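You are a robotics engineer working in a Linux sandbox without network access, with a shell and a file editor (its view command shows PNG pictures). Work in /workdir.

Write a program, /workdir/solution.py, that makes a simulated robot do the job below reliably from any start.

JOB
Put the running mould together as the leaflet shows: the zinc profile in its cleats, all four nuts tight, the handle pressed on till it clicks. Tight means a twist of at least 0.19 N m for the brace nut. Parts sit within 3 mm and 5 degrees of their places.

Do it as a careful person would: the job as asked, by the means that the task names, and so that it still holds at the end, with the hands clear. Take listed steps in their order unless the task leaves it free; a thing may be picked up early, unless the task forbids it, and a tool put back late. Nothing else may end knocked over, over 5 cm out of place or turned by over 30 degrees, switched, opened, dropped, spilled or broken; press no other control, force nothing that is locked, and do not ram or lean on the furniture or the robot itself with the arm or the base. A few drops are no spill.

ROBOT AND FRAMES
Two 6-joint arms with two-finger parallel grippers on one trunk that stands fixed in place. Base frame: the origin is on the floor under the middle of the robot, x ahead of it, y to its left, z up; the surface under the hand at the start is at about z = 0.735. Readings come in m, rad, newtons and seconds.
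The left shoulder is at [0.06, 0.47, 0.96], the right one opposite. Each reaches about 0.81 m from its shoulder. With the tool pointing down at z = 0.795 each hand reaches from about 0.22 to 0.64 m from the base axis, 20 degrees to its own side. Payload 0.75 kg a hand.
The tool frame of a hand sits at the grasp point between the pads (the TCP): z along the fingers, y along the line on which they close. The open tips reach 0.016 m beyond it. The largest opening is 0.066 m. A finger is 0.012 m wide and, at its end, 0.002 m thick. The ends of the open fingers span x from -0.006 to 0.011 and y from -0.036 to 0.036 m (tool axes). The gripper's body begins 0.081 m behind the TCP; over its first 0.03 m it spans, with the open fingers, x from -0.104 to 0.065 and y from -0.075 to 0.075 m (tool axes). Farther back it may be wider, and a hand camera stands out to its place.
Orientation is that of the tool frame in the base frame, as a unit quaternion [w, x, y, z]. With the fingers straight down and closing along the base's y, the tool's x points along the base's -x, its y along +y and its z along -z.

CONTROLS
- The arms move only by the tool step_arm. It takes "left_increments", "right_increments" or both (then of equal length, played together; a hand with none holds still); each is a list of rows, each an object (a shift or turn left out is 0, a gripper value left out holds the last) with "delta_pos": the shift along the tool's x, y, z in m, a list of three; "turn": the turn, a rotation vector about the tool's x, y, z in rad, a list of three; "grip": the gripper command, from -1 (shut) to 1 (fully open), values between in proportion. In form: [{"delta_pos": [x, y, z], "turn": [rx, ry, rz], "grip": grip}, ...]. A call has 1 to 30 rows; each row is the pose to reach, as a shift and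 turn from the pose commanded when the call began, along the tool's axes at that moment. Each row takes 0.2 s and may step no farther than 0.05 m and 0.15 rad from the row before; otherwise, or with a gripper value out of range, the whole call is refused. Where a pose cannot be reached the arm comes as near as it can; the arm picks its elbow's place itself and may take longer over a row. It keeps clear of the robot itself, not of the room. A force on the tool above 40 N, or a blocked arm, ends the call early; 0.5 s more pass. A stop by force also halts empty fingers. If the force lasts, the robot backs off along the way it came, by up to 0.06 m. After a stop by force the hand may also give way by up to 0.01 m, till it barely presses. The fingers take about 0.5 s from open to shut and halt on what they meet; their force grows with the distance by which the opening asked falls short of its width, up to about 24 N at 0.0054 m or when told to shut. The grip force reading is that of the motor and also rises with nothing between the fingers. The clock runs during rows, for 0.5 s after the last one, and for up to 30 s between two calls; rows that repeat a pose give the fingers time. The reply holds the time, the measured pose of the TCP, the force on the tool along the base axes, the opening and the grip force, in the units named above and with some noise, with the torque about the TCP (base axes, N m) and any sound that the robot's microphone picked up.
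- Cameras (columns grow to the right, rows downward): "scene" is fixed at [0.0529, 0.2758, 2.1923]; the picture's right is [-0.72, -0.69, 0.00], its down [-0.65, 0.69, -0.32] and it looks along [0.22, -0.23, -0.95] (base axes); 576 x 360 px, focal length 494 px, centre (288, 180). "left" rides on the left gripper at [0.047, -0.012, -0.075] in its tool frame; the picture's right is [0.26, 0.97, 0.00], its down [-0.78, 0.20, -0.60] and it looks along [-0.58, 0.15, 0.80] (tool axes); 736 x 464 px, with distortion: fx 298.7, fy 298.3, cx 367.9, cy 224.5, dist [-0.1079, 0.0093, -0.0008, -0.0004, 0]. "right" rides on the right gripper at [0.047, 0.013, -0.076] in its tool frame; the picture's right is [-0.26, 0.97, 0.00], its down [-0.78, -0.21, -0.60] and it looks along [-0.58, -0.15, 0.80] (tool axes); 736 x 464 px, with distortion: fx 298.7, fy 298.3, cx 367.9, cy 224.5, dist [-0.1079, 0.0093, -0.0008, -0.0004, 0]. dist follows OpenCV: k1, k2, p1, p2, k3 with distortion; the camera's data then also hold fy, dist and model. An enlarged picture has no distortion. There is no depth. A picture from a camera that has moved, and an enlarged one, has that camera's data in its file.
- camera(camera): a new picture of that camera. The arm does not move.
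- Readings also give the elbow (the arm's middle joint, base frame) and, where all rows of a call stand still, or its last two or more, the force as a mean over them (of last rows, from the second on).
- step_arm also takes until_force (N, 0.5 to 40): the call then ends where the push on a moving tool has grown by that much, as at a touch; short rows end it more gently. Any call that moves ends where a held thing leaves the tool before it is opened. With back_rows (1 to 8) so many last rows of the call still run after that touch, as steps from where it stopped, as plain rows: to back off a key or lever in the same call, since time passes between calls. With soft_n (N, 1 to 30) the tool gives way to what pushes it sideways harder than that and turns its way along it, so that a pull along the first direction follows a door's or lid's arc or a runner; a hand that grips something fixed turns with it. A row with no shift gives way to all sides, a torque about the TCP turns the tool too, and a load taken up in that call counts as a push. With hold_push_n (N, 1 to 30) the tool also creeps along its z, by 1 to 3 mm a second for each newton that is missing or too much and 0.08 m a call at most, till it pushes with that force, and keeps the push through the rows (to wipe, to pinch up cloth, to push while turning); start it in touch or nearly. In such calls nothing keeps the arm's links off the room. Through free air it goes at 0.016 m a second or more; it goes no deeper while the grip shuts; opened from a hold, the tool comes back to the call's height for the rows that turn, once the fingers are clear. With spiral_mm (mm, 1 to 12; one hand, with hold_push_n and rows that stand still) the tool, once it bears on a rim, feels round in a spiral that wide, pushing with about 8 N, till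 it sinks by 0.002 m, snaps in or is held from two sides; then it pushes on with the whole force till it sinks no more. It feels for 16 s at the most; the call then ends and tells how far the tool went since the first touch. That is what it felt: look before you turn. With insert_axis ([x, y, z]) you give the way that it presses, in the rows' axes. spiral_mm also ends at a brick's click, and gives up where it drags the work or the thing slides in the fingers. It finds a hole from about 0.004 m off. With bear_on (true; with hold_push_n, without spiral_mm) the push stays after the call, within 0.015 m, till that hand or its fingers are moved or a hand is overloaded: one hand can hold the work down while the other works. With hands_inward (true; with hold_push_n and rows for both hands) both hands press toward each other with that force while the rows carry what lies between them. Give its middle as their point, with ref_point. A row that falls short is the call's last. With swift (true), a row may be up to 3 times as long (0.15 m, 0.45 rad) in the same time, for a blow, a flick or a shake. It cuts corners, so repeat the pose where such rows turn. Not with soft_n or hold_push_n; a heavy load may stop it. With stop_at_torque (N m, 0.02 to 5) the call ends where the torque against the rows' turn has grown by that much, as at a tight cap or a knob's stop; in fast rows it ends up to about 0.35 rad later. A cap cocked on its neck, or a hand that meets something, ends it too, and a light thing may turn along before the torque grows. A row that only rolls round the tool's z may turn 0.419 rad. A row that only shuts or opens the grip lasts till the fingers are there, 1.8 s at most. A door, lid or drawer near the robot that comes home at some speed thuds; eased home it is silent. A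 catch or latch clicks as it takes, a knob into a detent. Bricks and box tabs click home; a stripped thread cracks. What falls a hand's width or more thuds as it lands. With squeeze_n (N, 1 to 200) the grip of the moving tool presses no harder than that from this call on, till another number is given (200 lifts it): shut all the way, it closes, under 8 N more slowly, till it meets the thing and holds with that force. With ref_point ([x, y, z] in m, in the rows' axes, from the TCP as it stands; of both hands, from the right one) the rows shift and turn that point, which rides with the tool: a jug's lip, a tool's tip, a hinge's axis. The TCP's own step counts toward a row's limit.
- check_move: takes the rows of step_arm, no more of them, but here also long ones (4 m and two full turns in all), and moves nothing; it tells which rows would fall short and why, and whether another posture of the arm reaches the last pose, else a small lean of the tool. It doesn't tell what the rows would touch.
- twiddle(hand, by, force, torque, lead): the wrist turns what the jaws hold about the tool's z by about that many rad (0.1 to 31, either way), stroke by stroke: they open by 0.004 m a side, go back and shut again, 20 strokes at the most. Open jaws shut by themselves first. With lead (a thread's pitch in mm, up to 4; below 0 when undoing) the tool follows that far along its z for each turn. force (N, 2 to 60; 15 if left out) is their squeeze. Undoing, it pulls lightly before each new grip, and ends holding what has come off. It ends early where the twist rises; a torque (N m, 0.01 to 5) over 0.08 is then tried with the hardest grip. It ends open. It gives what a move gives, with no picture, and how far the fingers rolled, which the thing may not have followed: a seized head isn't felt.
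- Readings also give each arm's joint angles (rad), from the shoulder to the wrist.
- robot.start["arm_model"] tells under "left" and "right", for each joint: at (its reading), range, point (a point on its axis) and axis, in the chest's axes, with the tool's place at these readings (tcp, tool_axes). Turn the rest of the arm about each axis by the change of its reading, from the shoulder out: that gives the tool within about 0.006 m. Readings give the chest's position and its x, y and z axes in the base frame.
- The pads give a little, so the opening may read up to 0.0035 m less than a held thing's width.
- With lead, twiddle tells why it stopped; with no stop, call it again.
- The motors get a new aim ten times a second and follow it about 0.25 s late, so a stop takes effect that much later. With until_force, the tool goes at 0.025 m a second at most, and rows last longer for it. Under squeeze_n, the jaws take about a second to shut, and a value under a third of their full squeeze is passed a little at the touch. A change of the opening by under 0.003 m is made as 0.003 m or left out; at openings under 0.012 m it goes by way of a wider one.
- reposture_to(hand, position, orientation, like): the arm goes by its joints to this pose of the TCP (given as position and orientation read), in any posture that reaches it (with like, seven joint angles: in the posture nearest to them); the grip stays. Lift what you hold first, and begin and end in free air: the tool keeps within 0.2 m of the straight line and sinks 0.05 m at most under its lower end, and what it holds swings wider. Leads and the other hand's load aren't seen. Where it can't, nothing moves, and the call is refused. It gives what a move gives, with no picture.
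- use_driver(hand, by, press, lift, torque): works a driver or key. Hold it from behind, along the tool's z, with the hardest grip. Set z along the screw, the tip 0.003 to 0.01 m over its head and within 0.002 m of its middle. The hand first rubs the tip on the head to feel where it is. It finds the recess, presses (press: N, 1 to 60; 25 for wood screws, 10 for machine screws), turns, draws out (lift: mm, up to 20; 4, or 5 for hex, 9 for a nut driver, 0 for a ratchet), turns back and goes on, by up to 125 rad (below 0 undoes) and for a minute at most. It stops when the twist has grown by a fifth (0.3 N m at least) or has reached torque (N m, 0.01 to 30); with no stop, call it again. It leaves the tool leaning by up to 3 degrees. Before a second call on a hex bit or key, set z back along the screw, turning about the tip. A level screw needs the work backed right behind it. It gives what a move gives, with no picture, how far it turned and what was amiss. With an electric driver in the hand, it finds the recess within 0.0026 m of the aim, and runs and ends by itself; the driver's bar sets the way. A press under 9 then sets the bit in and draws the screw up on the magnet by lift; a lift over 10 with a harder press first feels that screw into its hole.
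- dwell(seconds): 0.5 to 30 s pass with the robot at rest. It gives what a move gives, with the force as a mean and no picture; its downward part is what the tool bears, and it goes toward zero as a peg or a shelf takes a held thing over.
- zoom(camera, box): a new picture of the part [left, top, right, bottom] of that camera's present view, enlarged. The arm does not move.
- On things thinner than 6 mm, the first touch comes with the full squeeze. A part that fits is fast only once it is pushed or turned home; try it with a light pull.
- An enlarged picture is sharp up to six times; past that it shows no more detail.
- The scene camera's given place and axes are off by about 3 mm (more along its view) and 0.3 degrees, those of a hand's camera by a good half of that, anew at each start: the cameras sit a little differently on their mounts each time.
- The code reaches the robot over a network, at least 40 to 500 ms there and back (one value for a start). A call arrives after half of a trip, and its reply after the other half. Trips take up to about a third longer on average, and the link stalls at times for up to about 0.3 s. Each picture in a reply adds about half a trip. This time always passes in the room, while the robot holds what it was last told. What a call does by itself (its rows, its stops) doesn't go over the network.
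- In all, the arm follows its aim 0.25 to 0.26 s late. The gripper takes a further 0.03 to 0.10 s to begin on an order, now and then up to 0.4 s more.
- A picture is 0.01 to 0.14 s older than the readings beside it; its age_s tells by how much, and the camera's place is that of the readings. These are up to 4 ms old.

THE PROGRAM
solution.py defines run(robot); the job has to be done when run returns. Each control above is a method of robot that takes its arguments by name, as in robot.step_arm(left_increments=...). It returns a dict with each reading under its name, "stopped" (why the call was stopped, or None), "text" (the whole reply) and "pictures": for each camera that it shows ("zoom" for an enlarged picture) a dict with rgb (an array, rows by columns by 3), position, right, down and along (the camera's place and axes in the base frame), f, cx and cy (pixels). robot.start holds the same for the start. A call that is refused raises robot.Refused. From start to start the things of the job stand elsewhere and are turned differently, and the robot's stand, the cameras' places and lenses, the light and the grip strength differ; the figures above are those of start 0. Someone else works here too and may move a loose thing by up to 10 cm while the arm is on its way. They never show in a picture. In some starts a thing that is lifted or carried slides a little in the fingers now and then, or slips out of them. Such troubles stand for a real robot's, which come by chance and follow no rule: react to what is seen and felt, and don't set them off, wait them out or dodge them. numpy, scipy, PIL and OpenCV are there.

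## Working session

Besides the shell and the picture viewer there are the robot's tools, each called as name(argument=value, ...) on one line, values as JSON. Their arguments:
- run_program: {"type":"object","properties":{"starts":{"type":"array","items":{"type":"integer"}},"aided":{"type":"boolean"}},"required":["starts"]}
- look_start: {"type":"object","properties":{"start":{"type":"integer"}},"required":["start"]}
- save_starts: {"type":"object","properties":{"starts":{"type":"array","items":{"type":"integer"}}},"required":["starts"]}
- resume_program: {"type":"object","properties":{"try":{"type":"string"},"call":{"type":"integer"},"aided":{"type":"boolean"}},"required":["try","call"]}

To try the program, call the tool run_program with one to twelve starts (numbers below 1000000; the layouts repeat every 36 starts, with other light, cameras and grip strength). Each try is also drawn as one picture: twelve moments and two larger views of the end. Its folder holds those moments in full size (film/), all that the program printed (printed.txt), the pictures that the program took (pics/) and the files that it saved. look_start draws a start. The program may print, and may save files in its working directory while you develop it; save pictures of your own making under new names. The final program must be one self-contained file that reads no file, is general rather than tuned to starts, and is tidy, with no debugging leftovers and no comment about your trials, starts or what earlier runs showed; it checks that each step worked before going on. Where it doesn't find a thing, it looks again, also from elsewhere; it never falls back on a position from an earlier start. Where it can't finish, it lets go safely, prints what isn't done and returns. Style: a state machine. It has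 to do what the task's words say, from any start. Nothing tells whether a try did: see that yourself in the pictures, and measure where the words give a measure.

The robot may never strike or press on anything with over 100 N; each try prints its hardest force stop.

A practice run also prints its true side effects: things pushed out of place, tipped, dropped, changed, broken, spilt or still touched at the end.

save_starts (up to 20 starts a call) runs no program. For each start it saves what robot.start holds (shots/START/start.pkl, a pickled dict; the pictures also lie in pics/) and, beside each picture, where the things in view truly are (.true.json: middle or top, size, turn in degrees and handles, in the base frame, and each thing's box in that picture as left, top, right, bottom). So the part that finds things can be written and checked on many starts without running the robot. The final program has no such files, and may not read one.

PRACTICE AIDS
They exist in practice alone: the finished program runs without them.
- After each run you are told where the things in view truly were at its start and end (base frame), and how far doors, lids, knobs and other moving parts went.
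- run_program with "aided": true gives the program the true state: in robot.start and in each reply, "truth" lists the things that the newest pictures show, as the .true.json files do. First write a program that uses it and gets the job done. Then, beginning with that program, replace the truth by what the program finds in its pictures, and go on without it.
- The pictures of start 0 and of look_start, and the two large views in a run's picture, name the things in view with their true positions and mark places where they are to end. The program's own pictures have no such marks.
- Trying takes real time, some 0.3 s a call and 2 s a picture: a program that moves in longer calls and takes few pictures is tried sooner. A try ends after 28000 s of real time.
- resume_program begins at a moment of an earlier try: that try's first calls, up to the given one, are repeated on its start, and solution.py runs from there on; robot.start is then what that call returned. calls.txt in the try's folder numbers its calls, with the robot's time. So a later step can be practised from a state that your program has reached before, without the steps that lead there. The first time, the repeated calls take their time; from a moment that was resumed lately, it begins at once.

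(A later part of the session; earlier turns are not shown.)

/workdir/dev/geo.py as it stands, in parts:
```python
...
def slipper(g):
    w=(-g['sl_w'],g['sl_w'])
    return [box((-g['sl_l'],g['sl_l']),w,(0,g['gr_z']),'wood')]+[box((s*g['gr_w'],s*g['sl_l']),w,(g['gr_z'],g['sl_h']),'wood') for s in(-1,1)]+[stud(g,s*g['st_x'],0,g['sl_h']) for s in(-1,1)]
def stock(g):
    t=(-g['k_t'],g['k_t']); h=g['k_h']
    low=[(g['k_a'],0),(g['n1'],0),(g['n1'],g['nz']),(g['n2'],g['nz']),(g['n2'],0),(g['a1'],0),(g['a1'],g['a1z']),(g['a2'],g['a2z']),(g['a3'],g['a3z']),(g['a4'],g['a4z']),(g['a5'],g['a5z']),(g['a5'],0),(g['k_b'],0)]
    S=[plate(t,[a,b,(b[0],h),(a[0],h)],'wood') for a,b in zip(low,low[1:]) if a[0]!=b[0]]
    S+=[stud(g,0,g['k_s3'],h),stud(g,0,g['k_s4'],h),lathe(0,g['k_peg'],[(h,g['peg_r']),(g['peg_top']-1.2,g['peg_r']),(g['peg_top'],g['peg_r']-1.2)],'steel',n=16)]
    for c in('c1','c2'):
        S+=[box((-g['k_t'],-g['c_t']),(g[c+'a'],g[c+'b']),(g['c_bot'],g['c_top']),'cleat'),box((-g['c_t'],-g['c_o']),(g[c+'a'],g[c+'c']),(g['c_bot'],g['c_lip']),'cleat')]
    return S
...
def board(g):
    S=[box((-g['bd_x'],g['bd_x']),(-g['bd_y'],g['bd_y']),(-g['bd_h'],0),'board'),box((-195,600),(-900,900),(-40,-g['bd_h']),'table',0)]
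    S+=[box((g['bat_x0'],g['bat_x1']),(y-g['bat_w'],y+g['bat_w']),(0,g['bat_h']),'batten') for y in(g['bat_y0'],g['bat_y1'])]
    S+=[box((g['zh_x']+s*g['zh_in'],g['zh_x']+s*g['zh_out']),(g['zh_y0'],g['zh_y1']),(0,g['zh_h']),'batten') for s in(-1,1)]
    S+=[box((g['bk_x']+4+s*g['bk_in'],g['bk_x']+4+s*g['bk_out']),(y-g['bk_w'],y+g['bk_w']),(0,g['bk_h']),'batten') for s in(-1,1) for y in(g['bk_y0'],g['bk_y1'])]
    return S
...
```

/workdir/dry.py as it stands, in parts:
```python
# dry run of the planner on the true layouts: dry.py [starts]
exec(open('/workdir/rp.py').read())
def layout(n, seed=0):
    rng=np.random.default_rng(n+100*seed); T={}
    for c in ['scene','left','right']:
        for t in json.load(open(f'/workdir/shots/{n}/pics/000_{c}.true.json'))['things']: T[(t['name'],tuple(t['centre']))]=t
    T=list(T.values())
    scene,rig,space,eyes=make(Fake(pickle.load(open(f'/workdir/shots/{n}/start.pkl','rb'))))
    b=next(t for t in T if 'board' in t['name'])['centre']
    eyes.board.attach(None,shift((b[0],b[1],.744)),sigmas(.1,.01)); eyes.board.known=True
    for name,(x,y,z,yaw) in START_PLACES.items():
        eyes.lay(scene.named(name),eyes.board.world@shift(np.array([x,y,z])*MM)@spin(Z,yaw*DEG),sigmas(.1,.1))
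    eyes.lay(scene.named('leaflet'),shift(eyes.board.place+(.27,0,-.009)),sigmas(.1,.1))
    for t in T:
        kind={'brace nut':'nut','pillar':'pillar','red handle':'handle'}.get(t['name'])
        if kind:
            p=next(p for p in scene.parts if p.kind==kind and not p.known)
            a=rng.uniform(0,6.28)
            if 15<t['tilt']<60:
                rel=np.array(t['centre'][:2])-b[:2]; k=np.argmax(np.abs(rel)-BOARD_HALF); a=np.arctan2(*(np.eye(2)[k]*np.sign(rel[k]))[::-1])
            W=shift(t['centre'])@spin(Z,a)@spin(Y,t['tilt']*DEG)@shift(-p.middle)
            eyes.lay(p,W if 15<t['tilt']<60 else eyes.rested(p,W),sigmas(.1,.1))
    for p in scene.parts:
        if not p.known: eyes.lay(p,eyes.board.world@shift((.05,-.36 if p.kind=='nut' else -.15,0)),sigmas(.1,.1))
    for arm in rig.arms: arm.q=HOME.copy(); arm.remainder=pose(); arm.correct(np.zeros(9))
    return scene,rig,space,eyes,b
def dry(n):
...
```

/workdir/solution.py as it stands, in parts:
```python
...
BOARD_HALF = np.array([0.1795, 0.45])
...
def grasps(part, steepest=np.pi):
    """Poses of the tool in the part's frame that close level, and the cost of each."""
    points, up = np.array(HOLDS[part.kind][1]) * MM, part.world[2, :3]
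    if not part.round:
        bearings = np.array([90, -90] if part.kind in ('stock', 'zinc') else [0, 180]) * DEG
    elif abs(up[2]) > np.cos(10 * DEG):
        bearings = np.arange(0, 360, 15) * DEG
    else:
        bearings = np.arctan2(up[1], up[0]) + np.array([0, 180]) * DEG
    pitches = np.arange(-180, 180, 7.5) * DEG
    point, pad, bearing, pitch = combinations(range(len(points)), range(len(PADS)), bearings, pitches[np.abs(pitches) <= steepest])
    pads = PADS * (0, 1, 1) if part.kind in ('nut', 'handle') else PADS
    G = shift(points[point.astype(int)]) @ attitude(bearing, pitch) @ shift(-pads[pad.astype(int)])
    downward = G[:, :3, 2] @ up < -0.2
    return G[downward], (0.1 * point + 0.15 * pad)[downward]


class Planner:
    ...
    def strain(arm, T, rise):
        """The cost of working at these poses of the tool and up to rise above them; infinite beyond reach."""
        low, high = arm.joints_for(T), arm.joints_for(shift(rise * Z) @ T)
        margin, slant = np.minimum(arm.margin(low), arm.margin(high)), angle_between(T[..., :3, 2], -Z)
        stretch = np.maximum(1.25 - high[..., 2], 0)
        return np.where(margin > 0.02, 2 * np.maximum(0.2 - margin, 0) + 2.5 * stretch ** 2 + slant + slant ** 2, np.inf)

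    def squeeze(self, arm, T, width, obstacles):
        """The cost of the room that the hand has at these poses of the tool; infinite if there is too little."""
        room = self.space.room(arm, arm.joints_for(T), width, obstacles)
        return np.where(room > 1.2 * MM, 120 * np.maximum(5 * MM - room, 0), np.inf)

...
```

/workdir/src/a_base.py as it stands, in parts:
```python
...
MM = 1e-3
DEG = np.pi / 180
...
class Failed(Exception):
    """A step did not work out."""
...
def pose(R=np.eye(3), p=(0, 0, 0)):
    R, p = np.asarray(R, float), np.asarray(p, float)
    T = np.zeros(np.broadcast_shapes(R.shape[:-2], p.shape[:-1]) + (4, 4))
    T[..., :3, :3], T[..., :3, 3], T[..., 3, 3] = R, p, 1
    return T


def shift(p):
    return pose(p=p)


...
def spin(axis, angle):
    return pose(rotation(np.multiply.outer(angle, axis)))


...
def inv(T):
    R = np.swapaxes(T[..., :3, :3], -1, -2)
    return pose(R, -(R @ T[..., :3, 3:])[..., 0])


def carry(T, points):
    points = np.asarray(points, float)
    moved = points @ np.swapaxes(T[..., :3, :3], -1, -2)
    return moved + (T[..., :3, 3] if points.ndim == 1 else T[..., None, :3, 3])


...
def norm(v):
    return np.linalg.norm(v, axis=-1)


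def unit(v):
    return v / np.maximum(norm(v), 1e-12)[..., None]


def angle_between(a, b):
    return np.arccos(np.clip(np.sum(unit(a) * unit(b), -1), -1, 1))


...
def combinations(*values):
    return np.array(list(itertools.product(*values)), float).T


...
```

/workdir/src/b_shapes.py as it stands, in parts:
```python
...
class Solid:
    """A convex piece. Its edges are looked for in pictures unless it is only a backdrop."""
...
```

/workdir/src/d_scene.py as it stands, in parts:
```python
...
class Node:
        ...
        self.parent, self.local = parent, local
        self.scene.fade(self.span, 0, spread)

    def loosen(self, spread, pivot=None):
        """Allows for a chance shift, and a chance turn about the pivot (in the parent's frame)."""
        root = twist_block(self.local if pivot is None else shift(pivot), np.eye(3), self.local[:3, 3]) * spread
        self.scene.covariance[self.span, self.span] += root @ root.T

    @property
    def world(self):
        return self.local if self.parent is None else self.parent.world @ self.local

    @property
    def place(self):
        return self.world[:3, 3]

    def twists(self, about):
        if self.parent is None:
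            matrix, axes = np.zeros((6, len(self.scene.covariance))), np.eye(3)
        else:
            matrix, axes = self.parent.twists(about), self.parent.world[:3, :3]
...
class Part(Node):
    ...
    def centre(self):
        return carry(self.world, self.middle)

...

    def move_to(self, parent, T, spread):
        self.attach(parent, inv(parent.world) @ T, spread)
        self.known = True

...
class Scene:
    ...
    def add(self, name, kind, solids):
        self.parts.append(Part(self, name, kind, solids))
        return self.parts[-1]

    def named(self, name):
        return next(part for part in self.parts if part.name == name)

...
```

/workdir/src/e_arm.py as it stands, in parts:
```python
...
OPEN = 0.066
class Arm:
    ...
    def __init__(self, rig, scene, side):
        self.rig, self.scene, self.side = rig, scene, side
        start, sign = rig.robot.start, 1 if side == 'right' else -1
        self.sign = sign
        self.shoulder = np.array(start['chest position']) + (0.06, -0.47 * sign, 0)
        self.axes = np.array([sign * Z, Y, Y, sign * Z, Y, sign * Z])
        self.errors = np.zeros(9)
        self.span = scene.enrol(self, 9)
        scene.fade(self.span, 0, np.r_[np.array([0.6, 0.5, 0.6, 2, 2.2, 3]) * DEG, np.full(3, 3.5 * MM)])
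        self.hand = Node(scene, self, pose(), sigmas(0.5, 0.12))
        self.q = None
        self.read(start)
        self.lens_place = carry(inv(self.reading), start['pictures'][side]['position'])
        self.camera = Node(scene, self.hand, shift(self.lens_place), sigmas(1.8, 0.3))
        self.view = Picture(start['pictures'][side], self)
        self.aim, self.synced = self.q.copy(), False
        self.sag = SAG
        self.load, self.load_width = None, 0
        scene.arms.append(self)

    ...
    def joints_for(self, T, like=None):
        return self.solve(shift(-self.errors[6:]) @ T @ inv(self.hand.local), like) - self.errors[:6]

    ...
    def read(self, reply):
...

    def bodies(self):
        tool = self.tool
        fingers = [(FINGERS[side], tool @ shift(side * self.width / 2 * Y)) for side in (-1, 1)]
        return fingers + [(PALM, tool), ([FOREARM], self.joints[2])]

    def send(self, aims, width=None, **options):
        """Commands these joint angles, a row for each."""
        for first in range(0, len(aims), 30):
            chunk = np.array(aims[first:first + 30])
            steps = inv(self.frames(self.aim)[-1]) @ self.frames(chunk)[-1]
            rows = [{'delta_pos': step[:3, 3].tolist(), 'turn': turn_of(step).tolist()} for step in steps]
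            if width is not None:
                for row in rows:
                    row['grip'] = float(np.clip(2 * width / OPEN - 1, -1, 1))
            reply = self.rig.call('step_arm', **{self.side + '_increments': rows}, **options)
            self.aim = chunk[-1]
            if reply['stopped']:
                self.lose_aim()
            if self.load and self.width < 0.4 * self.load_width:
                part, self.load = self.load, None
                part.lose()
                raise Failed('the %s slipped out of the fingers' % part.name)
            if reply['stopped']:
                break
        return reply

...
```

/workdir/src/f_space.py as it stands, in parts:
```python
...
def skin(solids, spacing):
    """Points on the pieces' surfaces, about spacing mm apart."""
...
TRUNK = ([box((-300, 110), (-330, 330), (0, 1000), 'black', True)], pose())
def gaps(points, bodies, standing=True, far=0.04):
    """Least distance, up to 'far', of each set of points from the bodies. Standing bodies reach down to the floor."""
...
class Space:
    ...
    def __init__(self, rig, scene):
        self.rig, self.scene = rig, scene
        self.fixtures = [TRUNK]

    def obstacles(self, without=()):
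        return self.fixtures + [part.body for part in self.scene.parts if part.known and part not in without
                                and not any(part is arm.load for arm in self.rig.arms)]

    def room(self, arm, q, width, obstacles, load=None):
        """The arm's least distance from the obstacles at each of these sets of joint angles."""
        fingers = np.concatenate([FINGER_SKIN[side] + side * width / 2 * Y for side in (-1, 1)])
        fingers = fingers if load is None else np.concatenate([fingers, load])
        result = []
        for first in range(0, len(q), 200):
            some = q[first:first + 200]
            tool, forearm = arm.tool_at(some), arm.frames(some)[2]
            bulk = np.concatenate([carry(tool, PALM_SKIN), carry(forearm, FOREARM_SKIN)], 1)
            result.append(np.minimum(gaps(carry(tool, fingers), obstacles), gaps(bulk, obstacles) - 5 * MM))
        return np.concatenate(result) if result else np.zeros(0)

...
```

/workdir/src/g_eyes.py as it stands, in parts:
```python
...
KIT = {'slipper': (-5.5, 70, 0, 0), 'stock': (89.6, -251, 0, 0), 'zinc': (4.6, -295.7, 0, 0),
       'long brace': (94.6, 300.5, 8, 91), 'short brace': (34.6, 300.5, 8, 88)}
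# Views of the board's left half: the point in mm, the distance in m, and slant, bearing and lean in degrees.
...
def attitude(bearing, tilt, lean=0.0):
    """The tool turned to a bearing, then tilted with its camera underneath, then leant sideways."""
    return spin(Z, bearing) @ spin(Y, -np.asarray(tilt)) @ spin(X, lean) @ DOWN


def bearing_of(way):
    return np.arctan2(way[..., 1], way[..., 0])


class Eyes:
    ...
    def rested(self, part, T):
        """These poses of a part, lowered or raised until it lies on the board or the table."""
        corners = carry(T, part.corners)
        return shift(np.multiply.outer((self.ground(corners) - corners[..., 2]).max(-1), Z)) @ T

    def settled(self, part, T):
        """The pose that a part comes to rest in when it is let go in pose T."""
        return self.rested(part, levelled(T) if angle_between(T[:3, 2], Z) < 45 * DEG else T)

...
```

```bash
cd /workdir && cat > src/h_plans.py <<'E'


# ---------------------------------------------------------------- the leaflet

class Step:
    """A step of the leaflet, in mm: the part's keys go down onto anchors, which lie on other parts.

    The part first meets its seat 'lead' above it, is safely in 'bite' lower, and is let go 'stop' above it.
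    It comes down 'bias' to the side, along the seat's x, where a wall is to guide it in.
    """

    def __init__(self, name, part, keys, anchors, lead, bite=4, stop=0, bias=0):
        self.name, self.part, self.keys = name, part, np.array(keys) * MM
        self.bases, self.anchors = [base for base, *_ in anchors], np.array([point for _, *point in anchors]) * MM
        self.lead, self.bite, self.stop, self.bias = np.array([lead, bite, stop, bias]) * MM
        self.turns = np.arange(0, 360, 15 if len(keys) == 1 else 180 if 'brace' in part else 360) * DEG

    def seats(self, scene, mould=None):
        """The poses that the part may end in, as things stand or for one or many other poses of the mould."""
        frames = [scene.named(base).world if mould is None else mould for base in self.bases]
        anchors = np.array([carry(frame, point) for frame, point in zip(frames, self.anchors)])
        turn = bearing_of(anchors[-1] - anchors[0]) - bearing_of(self.keys[-1] - self.keys[0])
        turns = spin(Z, np.add.outer(turn, self.turns))
        return shift(anchors.mean(0))[..., None, :, :] @ turns @ shift(-self.keys.mean(0))


ZINC_KEYS = [(0, 60, 0), (0, -60, 0)]
ZINC_BACK = Step('the zinc profile in its stand', 'zinc', ZINC_KEYS,
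                 [('board', 4.4, -235.7, 0), ('board', 4.4, -355.7, 0)], 18, stop=4)


def leaflet_steps():
    studs = {'far': ('slipper', 100, 0), 'near': ('slipper', -100, 0),
             'middle': ('stock', 0, -100), 'end': ('stock', 0, -158)}
    middle = [(0, 0, 0)]
    steps = [Step('the stock in the slipper\'s groove', 'stock', [(0, 26, 13), (0, -26, 13)],
                  [('slipper', 0, 26, 13), ('slipper', 0, -26, 13)], 10),
             Step('the zinc profile in its cleats', 'zinc', ZINC_KEYS,
                  [('stock', -10.6, -40, 4), ('stock', -10.6, -160, 4)], 80, bite=7, stop=18, bias=-1.2)]
    steps += [Step('a pillar on the %s stud' % name, 'pillar', middle, [studs[name] + (23.6,)], 82)
              for name in ('far', 'near')]
    steps += [Step('the %s on its studs' % name, name, [(half, 0, 0), (-half, 0, 0)],
                   [studs[end] + (84.3,) for end in ends], 21.3)
              for name, half, ends in (('long brace', 93.5, ('near', 'end')), ('short brace', 70.7, ('far', 'middle')))]
    steps += [Step('a tight nut on the %s stud' % name, 'nut', middle, [place + (94.3,)], 11.3, bite=3, stop=6.3)
              for name, place in studs.items()]
    return steps + [Step('the handle pressed on its peg', 'handle', middle, [('stock', 0, 5.5, 84)], 12, 3, stop=5)]


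# ---------------------------------------------------------------- grasps and plans

# For each kind of part: its width between the pads, and the points that they may close on, the best first.
HOLDS = {'slipper': (50, [(55, 0, 12), (-55, 0, 12), (70, 0, 12), (-70, 0, 12)]),
         'stock': (18, [(0, -64, 70), (0, -76, 72), (0, -88, 74)]),
         'zinc': (2, [(0, -17, 73), (0, 17, 73), (0, -25, 73), (0, 25, 73)]),
         'brace': (22.4, [(0, 0, 7), (15, 0, 7), (-15, 0, 7)]),
         'pillar': (22, [(0, 0, 46), (0, 0, 15), (0, 0, 30.5)]),
         'nut': (25.5, [(0, 0, 10.5)]),
         'handle': (30.7, [(0, 0, 30)])}
DRAG_HOLDS = [(0, 26, 72)]
RIGHTS_ITSELF = {'nut': 20 * DEG, 'pillar': 6 * DEG, 'handle': 9 * DEG}
PADS = np.array([(2.5, 0, 9), (2.5, 0, 12.5)]) * MM
LEEWAY = 8 * MM
MOULD = np.array([(x, y, z) for z in (0, 111) for x, y in
                  ((-125, -25), (-125, 25), (-17, 42), (17, 42), (125, 25), (125, -25), (17, -182), (-17, -182))]) * MM
RELAY, HOPELESS = 3.5, 50  # the costs of passing a part from hand to hand, and of a step that cannot be done
Plan = namedtuple('Plan', 'cost arm grasp goal index part purpose')


def span(part):
    return HOLDS[part.kind][0] * MM


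def grasps(part, steepest=np.pi, holds=None):
    """Poses of the tool in the part's frame that close level, and the cost of each."""
    points, up = np.array(holds or HOLDS[part.kind][1]) * MM, part.world[2, :3]
    if not part.round:
        bearings = np.array([90, -90] if part.kind in ('stock', 'zinc') else [0, 180]) * DEG
    elif abs(up[2]) > np.cos(10 * DEG):
        bearings = np.arange(0, 360, 15) * DEG
    else:
        bearings = bearing_of(up) + np.array([0, 180]) * DEG
    pitches = np.arange(-180, 180, 7.5) * DEG
    point, pad, bearing, pitch = combinations(range(len(points)), range(len(PADS)), bearings,
                                              pitches[np.abs(pitches) <= steepest])
    G = shift(points[point.astype(int)]) @ attitude(bearing, pitch) @ shift(-PADS[pad.astype(int)])
    downward = G[:, :3, 2] @ up < -0.2
    return G[downward], (0.1 * point + 0.15 * pad)[downward]


def distinct(G, cost, features, most):
    """The cheapest grasp for each set of features, the cheapest first."""
    order = np.argsort(cost)
    order = order[np.sort(np.unique(features[order].round(3), axis=0, return_index=True)[1])[:most]]
    return G[order], cost[order]


def envelope(places):
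    """A body that holds the finished mould at all these places."""
    return [Solid(carry(np.array(places), MOULD).reshape(-1, 3) / MM, 'wood', True)], pose()


def cheapest(plans):
    return min(filter(None, plans), key=lambda plan: plan.cost, default=None)


class Planner:
    """Chooses where the mould stands, what is moved next, by which arm and in which grasp."""

    def __init__(self, rig, scene, space, eyes):
        self.rig, self.scene, self.space, self.eyes = rig, scene, space, eyes
        self.board, self.slipper, self.stock = (scene.named(name) for name in ('board', 'slipper', 'stock'))
        self.barred = []

    def loose(self):
        return [part for part in self.scene.parts if part.known and part.kind in HOLDS and not part.step]

    def battens(self):
        return self.board.solids[2:], self.board.world

    def on_board(self, points, overhang):
        return np.all(np.abs(carry(inv(self.board.world), points)[..., :2]) < BOARD_HALF + overhang, (-1, -2))

    # ------------------------------------------------------------ one move

    @staticmethod
    def strain(arm, T, rise):
        """The cost of working at these poses of the tool and up to rise above them; infinite beyond reach."""
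        low = arm.joints_for(T)
        high = arm.joints_for(shift(rise * Z) @ T, low)
        margin, slant = np.minimum(arm.margin(low), arm.margin(high)), angle_between(T[..., :3, 2], -Z)
        cost = 2 * np.maximum(0.2 - margin, 0) + 2.5 * np.maximum(1.25 - high[..., 2], 0) ** 2 + slant + slant ** 2
        return np.where(margin > (-0.03 if arm.load else 0.03), cost, np.inf)

    def ease(self, arm, points, tilts=(0, 15, 30, 42)):
        """The strain of reaching out to these points with each of the tilts."""
        T = shift(points) @ attitude(bearing_of(points - arm.shoulder), np.array(tilts)[:, None] * DEG)
        return self.strain(arm, T, 0.025)

    def squeeze(self, arm, T, width, obstacles):
        """The cost of the room that the hand has at these poses of the tool; infinite if there is too little."""
        room = self.space.room(arm, arm.joints_for(T), width, obstacles, far=0.012)
        return np.where(room > (-1.5 if arm.load else 1.2) * MM, 120 * np.maximum(5 * MM - room, 0), np.inf)

    def picks(self, arm, part, obstacles, holds=None):
        """The grasps by which the arm holds the part or can pick it up, and their costs."""
        if part.held or arm.load:
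            count = int(arm.load is part)
            return inv(part.local)[None][:count], np.zeros(count)
        G, cost = grasps(part, holds=holds)
        cost = cost + self.strain(arm, part.world @ G, 0.035)
        some = np.argsort(cost)[:min(np.isfinite(cost).sum(), 400)]
        G, cost = G[some], cost[some]
        cost += self.squeeze(arm, part.world @ G, min(span(part) + 2 * LEEWAY, OPEN), obstacles)
        return G[np.isfinite(cost)], cost[np.isfinite(cost)]

    def pickable(self, part, obstacles):
        arms = sorted(self.rig.arms, key=lambda arm: norm(part.centre - arm.shoulder))
        return any(len(self.picks(arm, part, obstacles)[0]) for arm in arms)

    def landing(self, arm, part, G, cost, goals, rise, purpose, obstacles):
        """The best of the goals for the part, together with the best of the grasps, or None."""
        T = goals @ G[:, None]
        cost = cost + self.strain(arm, T, rise)
        order = np.argsort(cost, axis=None)[:min(np.isfinite(cost).sum(), 1500)]
        best = None
        for first in range(0, len(order), 30):
            rows, columns = np.unravel_index(order[first:first + 30], cost.shape)
            if best and cost[rows[0], columns[0]] > best.cost - 0.05:
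                break
            total = cost[rows, columns] + self.squeeze(arm, T[rows, columns], span(part) + 10 * MM, obstacles)
            k = total.argmin()
            if total[k] < (best.cost if best else np.inf):
                best = Plan(total[k], arm, G[rows[k]], goals[columns[k]], columns[k], part, purpose)
        return best

    def carriage(self, part, goals, rise, purpose, ghosts=()):
        """The best plan that takes the part to one of the goals in one go, or None. Ghosts are obstacles to come."""
        sliding, plans = purpose == 'slide', []
        along = [self.slipper] + [other for other in self.scene.parts if other.step] if sliding else [part]
        for arm in self.rig.arms:
            G, cost = self.picks(arm, part, self.space.obstacles() + list(ghosts), DRAG_HOLDS if sliding else None)
            if len(G):
                plans.append(self.landing(arm, part, G, cost[:, None], goals, rise, purpose, self.space.obstacles(along)))
        return cheapest(plans)

    def fitting(self, part, step, mould=None, ghosts=()):
        """The best plan that takes the part straight to its seat."""
        goals = shift(step.stop * Z) @ step.seats(self.scene, mould)
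        return self.carriage(part, goals, step.lead - step.stop + 0.01, 'fit', ghosts)

    def upright(self, point, width, obstacles):
        """The best arm and pose for a tool that points straight down at the point."""
        T = shift(point) @ attitude(np.arange(0, 360, 15) * DEG, 0)
        choices = []
        for arm in self.rig.arms:
            cost = self.strain(arm, T, 0.012)
            some = np.isfinite(cost)
            cost[some] += self.squeeze(arm, T[some], width, obstacles)
            cost += 0.02 * np.abs(np.nan_to_num(arm.joints_for(T)[:, 5]))
            choices.append((cost.min(), arm, T[cost.argmin()]))
        cost, arm, T = min(choices, key=lambda choice: choice[0])
        if np.isinf(cost):
            raise Failed('no hand reaches there from above')
        return arm, T

    # ------------------------------------------------------------ where the mould stands

    def effort(self, step, places):
        """The least strain of doing the step with the mould at each of these places."""
        part, seats = self.scene.named(step.part), step.seats(self.scene, places)
        efforts = [np.full(len(places), HOPELESS if part.known or part.round else 0)]
        for arm in self.rig.arms:
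            if part.round:
                efforts.append(self.ease(arm, seats[:, 0, :3, 3] + (part.corners[:, 2].max() + step.stop) * Z, [0])[0])
                continue
            G, cost = self.picks(arm, part, self.space.obstacles([other for other in self.loose() if other.round]))
            if part.kind == 'brace':
                relayed = grasps(part, 31 * DEG)[0]
                G, cost = np.concatenate([G, relayed]), np.r_[cost, np.full(len(relayed), RELAY)]
            if len(G):
                G, cost = distinct(G, cost, G[:, :3, :3].reshape(-1, 9), 40)
                efforts.append((cost + self.strain(arm, seats[:, :, None] @ G, step.lead + 0.01)).min((1, 2)))
        tried = [norm(places[:, :3, 3] - place) < 0.03 for other, place in self.barred if other is step]
        return np.min(efforts, 0) + 10 * sum(tried)

    def stations(self, steps, immovable):
        """Where the mould is to stand for each of the steps, so that all are in easy reach with few moves.

        The bare slipper can be lifted to any place; once the stock is in, the mould is only slid along the board.
        """
        bare, here = not self.stock.step, carry(inv(self.board.world), self.slipper.place)
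        x, y = combinations(np.r_[here[0], np.arange(-0.07, 0.04, 0.02) if bare else []],
                            np.r_[here[1], np.arange(-0.2, 0.225, 0.015)])
        places = pose((self.board if bare else self.slipper).world[:3, :3], carry(self.board.world, np.c_[x, y, 0 * x]))
        places[0] = self.slipper.world
        loose = [part for part in self.loose() if part is not self.slipper and not part.held]
        fixed = [self.battens()] + [part.body for part in loose if not part.round or part in immovable]

        def room(points):
            return gaps(carry(inv(places), points), [envelope([pose()])])

        free = room(np.concatenate([carry(T, skin(solids, 25)) for solids, T in fixed])) > 9 * MM
        free &= self.on_board(carry(places, MOULD), 0.03)
        crowding = np.where(free, sum(0.5 * (room(part.centre[None]) < 0.025) for part in loose if part.round), np.inf)

        def moves(part, holds):
            G = grasps(part, 46 * DEG, holds)[0]
            G = G[G[:, 1, 2] < 0.2][::2]
            strains = np.concatenate([self.strain(arm, places @ G[:, None], 0.035) for arm in self.rig.arms])
            return crowding + 0.5 * np.min([np.add.outer(strain, strain) for strain in strains], 0)

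        stretch = np.sum(~free[1:] & (x[:, None] == x[1:]) & (y[:, None] > y[1:]) & (y[1:] != y[0]), 1)
        slides = np.where((x[:, None] == x) & (stretch[:, None] == stretch), 2 + moves(self.stock, DRAG_HOLDS), np.inf)
        np.fill_diagonal(slides, 0)
        value, choices = np.zeros(len(places)), []
        for step in reversed(steps):
            transit = slides
            if step.part == 'stock':
                transit = 0.5 + 2 * self.slipper.ferried + moves(self.slipper, HOLDS['slipper'][1][:2])
                np.fill_diagonal(transit, crowding)
            total = transit + value + self.effort(step, places)
            value, choices = total.min(1), [total.argmin(1)] + choices
        return [places[k] for k in itertools.accumulate(choices, lambda k, choice: choice[k], initial=0)][1:]

    # ------------------------------------------------------------ setting parts down on the way

    def ferry(self, part, uses, keep_off):
        """A plan that stands the part on a free spot from which it can be fitted, or at least picked up again.

        The uses are the steps that it may serve for, each with the pose that the mould will then have.
        """
        ghosts = [envelope([mould for _, mould in uses])]
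        bodies = [self.battens(), *keep_off] + self.space.obstacles([part, self.board])
        spots = combinations(np.arange(-0.16, 0.17, 0.02), np.arange(-0.43, 0.44, 0.02), [0]).T
        spots = carry(self.board.world, spots)
        spots = spots[gaps(spots[:, None] + 5 * MM * Z, bodies) > 0.035]
        if part.world[2, 2] > 0.98 and not part.held:
            spots = spots[norm(spots - part.place) > 0.04]
        reach = {arm: self.ease(arm, spots + 0.02 * Z) for arm in self.rig.arms}
        seats = np.array([step.seats(self.scene, mould)[0, :3, 3] + (step.lead + 0.02) * Z for step, mould in uses])
        onward = np.min([(reach[arm][:, :, None] + self.ease(arm, seats)[:, None]).min(0) for arm in self.rig.arms], 0)
        onward = np.minimum(onward, 6).mean(1) + 2 * (1 - gaps(spots[:, None], ghosts + keep_off[1:], far=0.12) / 0.12)
        picks = {arm: self.picks(arm, part, self.space.obstacles()) for arm in self.rig.arms}
        start, fallback = (part.parent, part.local), None
        for _ in range(6):
            plan = cheapest(self.staging(arm, part, *picks[arm], spots, onward, reach[arm].min(0), bodies)
                            for arm in self.rig.arms)
            if plan is None:
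                break
            part.parent, part.local = None, self.eyes.settled(part, plan.goal)
            direct = any(self.fitting(part, step, mould, ghosts) for step, mould in uses)
            if not direct and not fallback and self.pickable(part, self.space.obstacles() + ghosts):
                fallback = plan
            part.parent, part.local = start
            if direct:
                return plan
            onward[norm((spots - carry(plan.goal, part.middle))[:, :2]) < 0.05] = np.inf
        return fallback

    def staging(self, arm, part, G, cost, spots, onward, reach, bodies):
        """The arm's best plan for setting the part down on one of the spots, as nearly upright as it can."""
        some = np.argsort(onward + reach)[:np.isfinite(onward + reach).sum()]
        if not len(G) or not len(some):
            return None
        count = 10 if part.round else 60
        some = np.r_[some[:count], some[count::len(some) // 12 + 1]]
        G, cost = distinct(G, cost, np.c_[G[:, 2], np.abs(G[:, 2, 0])], 40)
        up, tilts = part.world[2, :3], [0]
        if part.round and up[2] < np.cos(10 * DEG):
            tilts = np.r_[np.array([0, 0.5, 1]) * RIGHTS_ITSELF[part.kind], [np.pi / 2, 1.8] if up[2] < -0.4 else []]
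        spot, turn, tilt = combinations(some, np.arange(0, 360, 20) * DEG, tilts)
        spot = spot.astype(int)
        goals = shift(spots[spot]) @ spin(Z, turn) @ spin(unit(np.cross(up, Z) + 1e-9 * X), tilt) @ shift(-part.middle)
        goals = self.eyes.rested(part, goals)
        points = carry(goals, skin(part.solids, 20))
        clear = (gaps(points, bodies) > 0.015) & self.on_board(points, 0 if part.round else 0.02)
        cost = cost[:, None] + (onward[spot] + 1.5 * tilt)[clear]
        return self.landing(arm, part, G, cost, goals[clear], 0.025, 'ferry', self.space.obstacles([part]))

    # ------------------------------------------------------------ what comes next

    def next_move(self, steps):
        """The plan for what has to be moved next to get on with the first of these steps, or None."""
        immovable = []
        for _ in range(5):
            uses = list(zip(steps, self.stations(steps, immovable)))
            station, stuck = uses[0][1], len(immovable)
            moved = np.any(station != self.slipper.world)
            plan = self.make_room(uses, immovable) if moved or not self.stock.step else None
            if not plan and len(immovable) > stuck:
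                continue
            plan = plan or (self.move_mould(station) if moved else self.advance(uses))
            if plan:
                return plan
            self.barred.append((steps[0], station[:3, 3]))
        return None

    def sweep(self, uses):
        return envelope([mould for _, mould in uses] + ([self.slipper.world] if self.stock.step else []))

    def shelve(self, part, uses, apart_from=()):
        """A plan that sets the part down where the mould will leave it alone."""
        own = [use for use in uses if use[0].part == part.name]
        if part.ferried >= 4 and not part.held:
            return None
        return self.ferry(part, own[:1] if own[0] is uses[0] else own, [self.sweep(uses), *apart_from])

    def make_room(self, uses, immovable):
        """A plan for a small part that lies in the mould's way, or that the mould would put out of reach."""
        for part in self.loose():
            if part.round and part not in immovable:
                ghost = envelope([mould for step, mould in uses if step.part == part.name])
                in_the_way = gaps(carry(part.world, part.corners)[None], [self.sweep(uses)])[0] < 8 * MM
                near = gaps(part.centre[None, None], [ghost], far=0.2)[0] < 0.15
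                if in_the_way or (near and not self.pickable(part, self.space.obstacles() + [ghost])):
                    plan = self.shelve(part, uses)
                    if plan:
                        return plan
                    if in_the_way:
                        immovable.append(part)
        return None

    def move_mould(self, station):
        if self.stock.step:
            goal = shift(station[:3, 3] - self.slipper.place) @ self.stock.world
            return self.carriage(self.stock, goal[None], 0.025, 'slide')
        return self.carriage(self.slipper, station[None], 0.025, 'ferry')

    def advance(self, uses):
        """A plan that fits the next part; or brings it nearer; or takes away what keeps the hand from it."""
        step = uses[0][0]
        parts = [part for part in self.loose() if part.name == step.part]
        plan = cheapest(self.fitting(part, step) for part in parts)
        if not plan and step.part not in ('stock', 'zinc'):
            plan = cheapest(self.shelve(part, uses) for part in parts)
        for part, other in itertools.product(parts, self.loose()):
            if not plan and other.round and other not in parts and norm(other.centre - part.centre) < 0.2:
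                other.known = False
                blocks = self.fitting(part, step) or (part.kind not in ('stock', 'zinc') and self.shelve(part, uses))
                other.known = True
                plan = self.shelve(other, uses, [part.body]) if blocks else None
        return plan
E
python - <<'E'
def sub(f, a, b, n=1):
    f='/workdir/'+f; s=open(f).read(); assert a in s, (f,a); open(f,'w').write(s.replace(a,b,n))
sub('src/d_scene.py','''    def move_to(self''','''    @property
    def held(self):
        return any(self.parent is arm.hand for arm in self.scene.arms)

    def move_to(self''')
sub('src/e_arm.py','        self.load, self.load_width = None, 0\n','        self.load_width = 0\n')
sub('src/e_arm.py','''    def bodies(self):''','''    @property
    def load(self):
        return next((part for part in self.scene.parts if part.parent is self.hand), None)

    def bodies(self):''')
sub('src/e_arm.py','''            if self.load and self.width < 0.4 * self.load_width:
                part, self.load = self.load, None
''','''            part = self.load
            if part and self.width < 0.4 * self.load_width:
''')
sub('src/f_space.py','''        return self.fixtures + [part.body for part in self.scene.parts if part.known and part not in without
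                                and not any(part is arm.load for arm in self.rig.arms)]

    def room(self, arm, q, width, obstacles, load=None):
        """The arm's least distance from the obstacles at each of these sets of joint angles."""''','''        return [TRUNK] + [part.body for part in self.scene.parts if part.known and not part.held and part not in without]

    def room(self, arm, q, width, obstacles, load=None, far=0.04):
        """The arm's least distance, up to 'far', from the obstacles at each of these sets of joint angles."""''')
sub('src/f_space.py','''            result.append(np.minimum(gaps(carry(tool, fingers), obstacles), gaps(bulk, obstacles) - 5 * MM))''',
'''            result.append(np.minimum(gaps(carry(tool, fingers), obstacles, far=far),
                                     gaps(bulk, obstacles, far=far) - 5 * MM))''')
sub('src/f_space.py','        self.fixtures = [TRUNK]\n','')
s=open('/workdir/dry.py').read()
s=s.replace("def layout(","Eyes.lay=lambda self,p,T,s: p.move_to(self.board,T,s)\ndef layout(").replace('START_PLACES','KIT')
open('/workdir/dry.py','w').write(s)
E
(python dry.py 5 0 > d1.txt 2>&1 & python dry.py 33 11 > d2.txt 2>&1; wait); cat d1.txt d2.txt
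```

```text
5 [0.55, 0.11] 39s [pil:l0.1>390,500] [pil:l0.1>430,540] [nut:l1.6>549,542] [sli:l0.9>480,105] sto:r3.7 zin:r1.7 [SLIDE sto:l0.1>300] pil:l0.3 pil:l0.0 lon:l1.0 sho:l0.0 nut:l0.3/0.2 nut:l0.1/0.0 [nut:r1.1>390,20] nut:l0.3/0.0 [nut:r1.2>390,20] nut:l0.4/0.1 han:l3.6/0.0
0 [0.4, -0.04] 20s [sli:l0.9>330,90] sto:r0.3 zin:r0.2 pil:l0.1 pil:l0.7 lon:l0.0 sho:l0.1 nut:l0.2/0.1 nut:l0.1/0.0 nut:r0.2/0.1 nut:r0.4/0.0 han:r2.5/0.0
33 [0.5, -0.09] 42s [han:r3.4>338,-478] [nut:r0.2>400,-520] [sli:r4.5>430,-185] sto:r0.0 zin:r0.1 pil:r1.0 [pil:l0.1>340,0] pil:r0.1 [lon:l1.5>340,-20] lon:r0.5 [sho:l0.6>340,0] sho:r0.5 nut:r0.3/0.2 nut:r0.1/0.0 nut:r3.7/0.0 [nut:l5.3>338,-18] nut:r0.2/0.0 han:r0.0/0.0
11 [0.45, -0.09] 36s [pil:l0.4>330,260] [sli:r2.3>380,40] sto:r0.1 zin:r0.2 [SLIDE sto:l0.0>100] pil:l0.4 pil:l0.0 lon:l0.1 sho:l0.3 nut:l0.5/0.4 nut:r1.2/0.0 nut:r0.6/0.6 nut:r0.2/0.0 [han:r5.9>308,-461] han:r1.8/0.0
```

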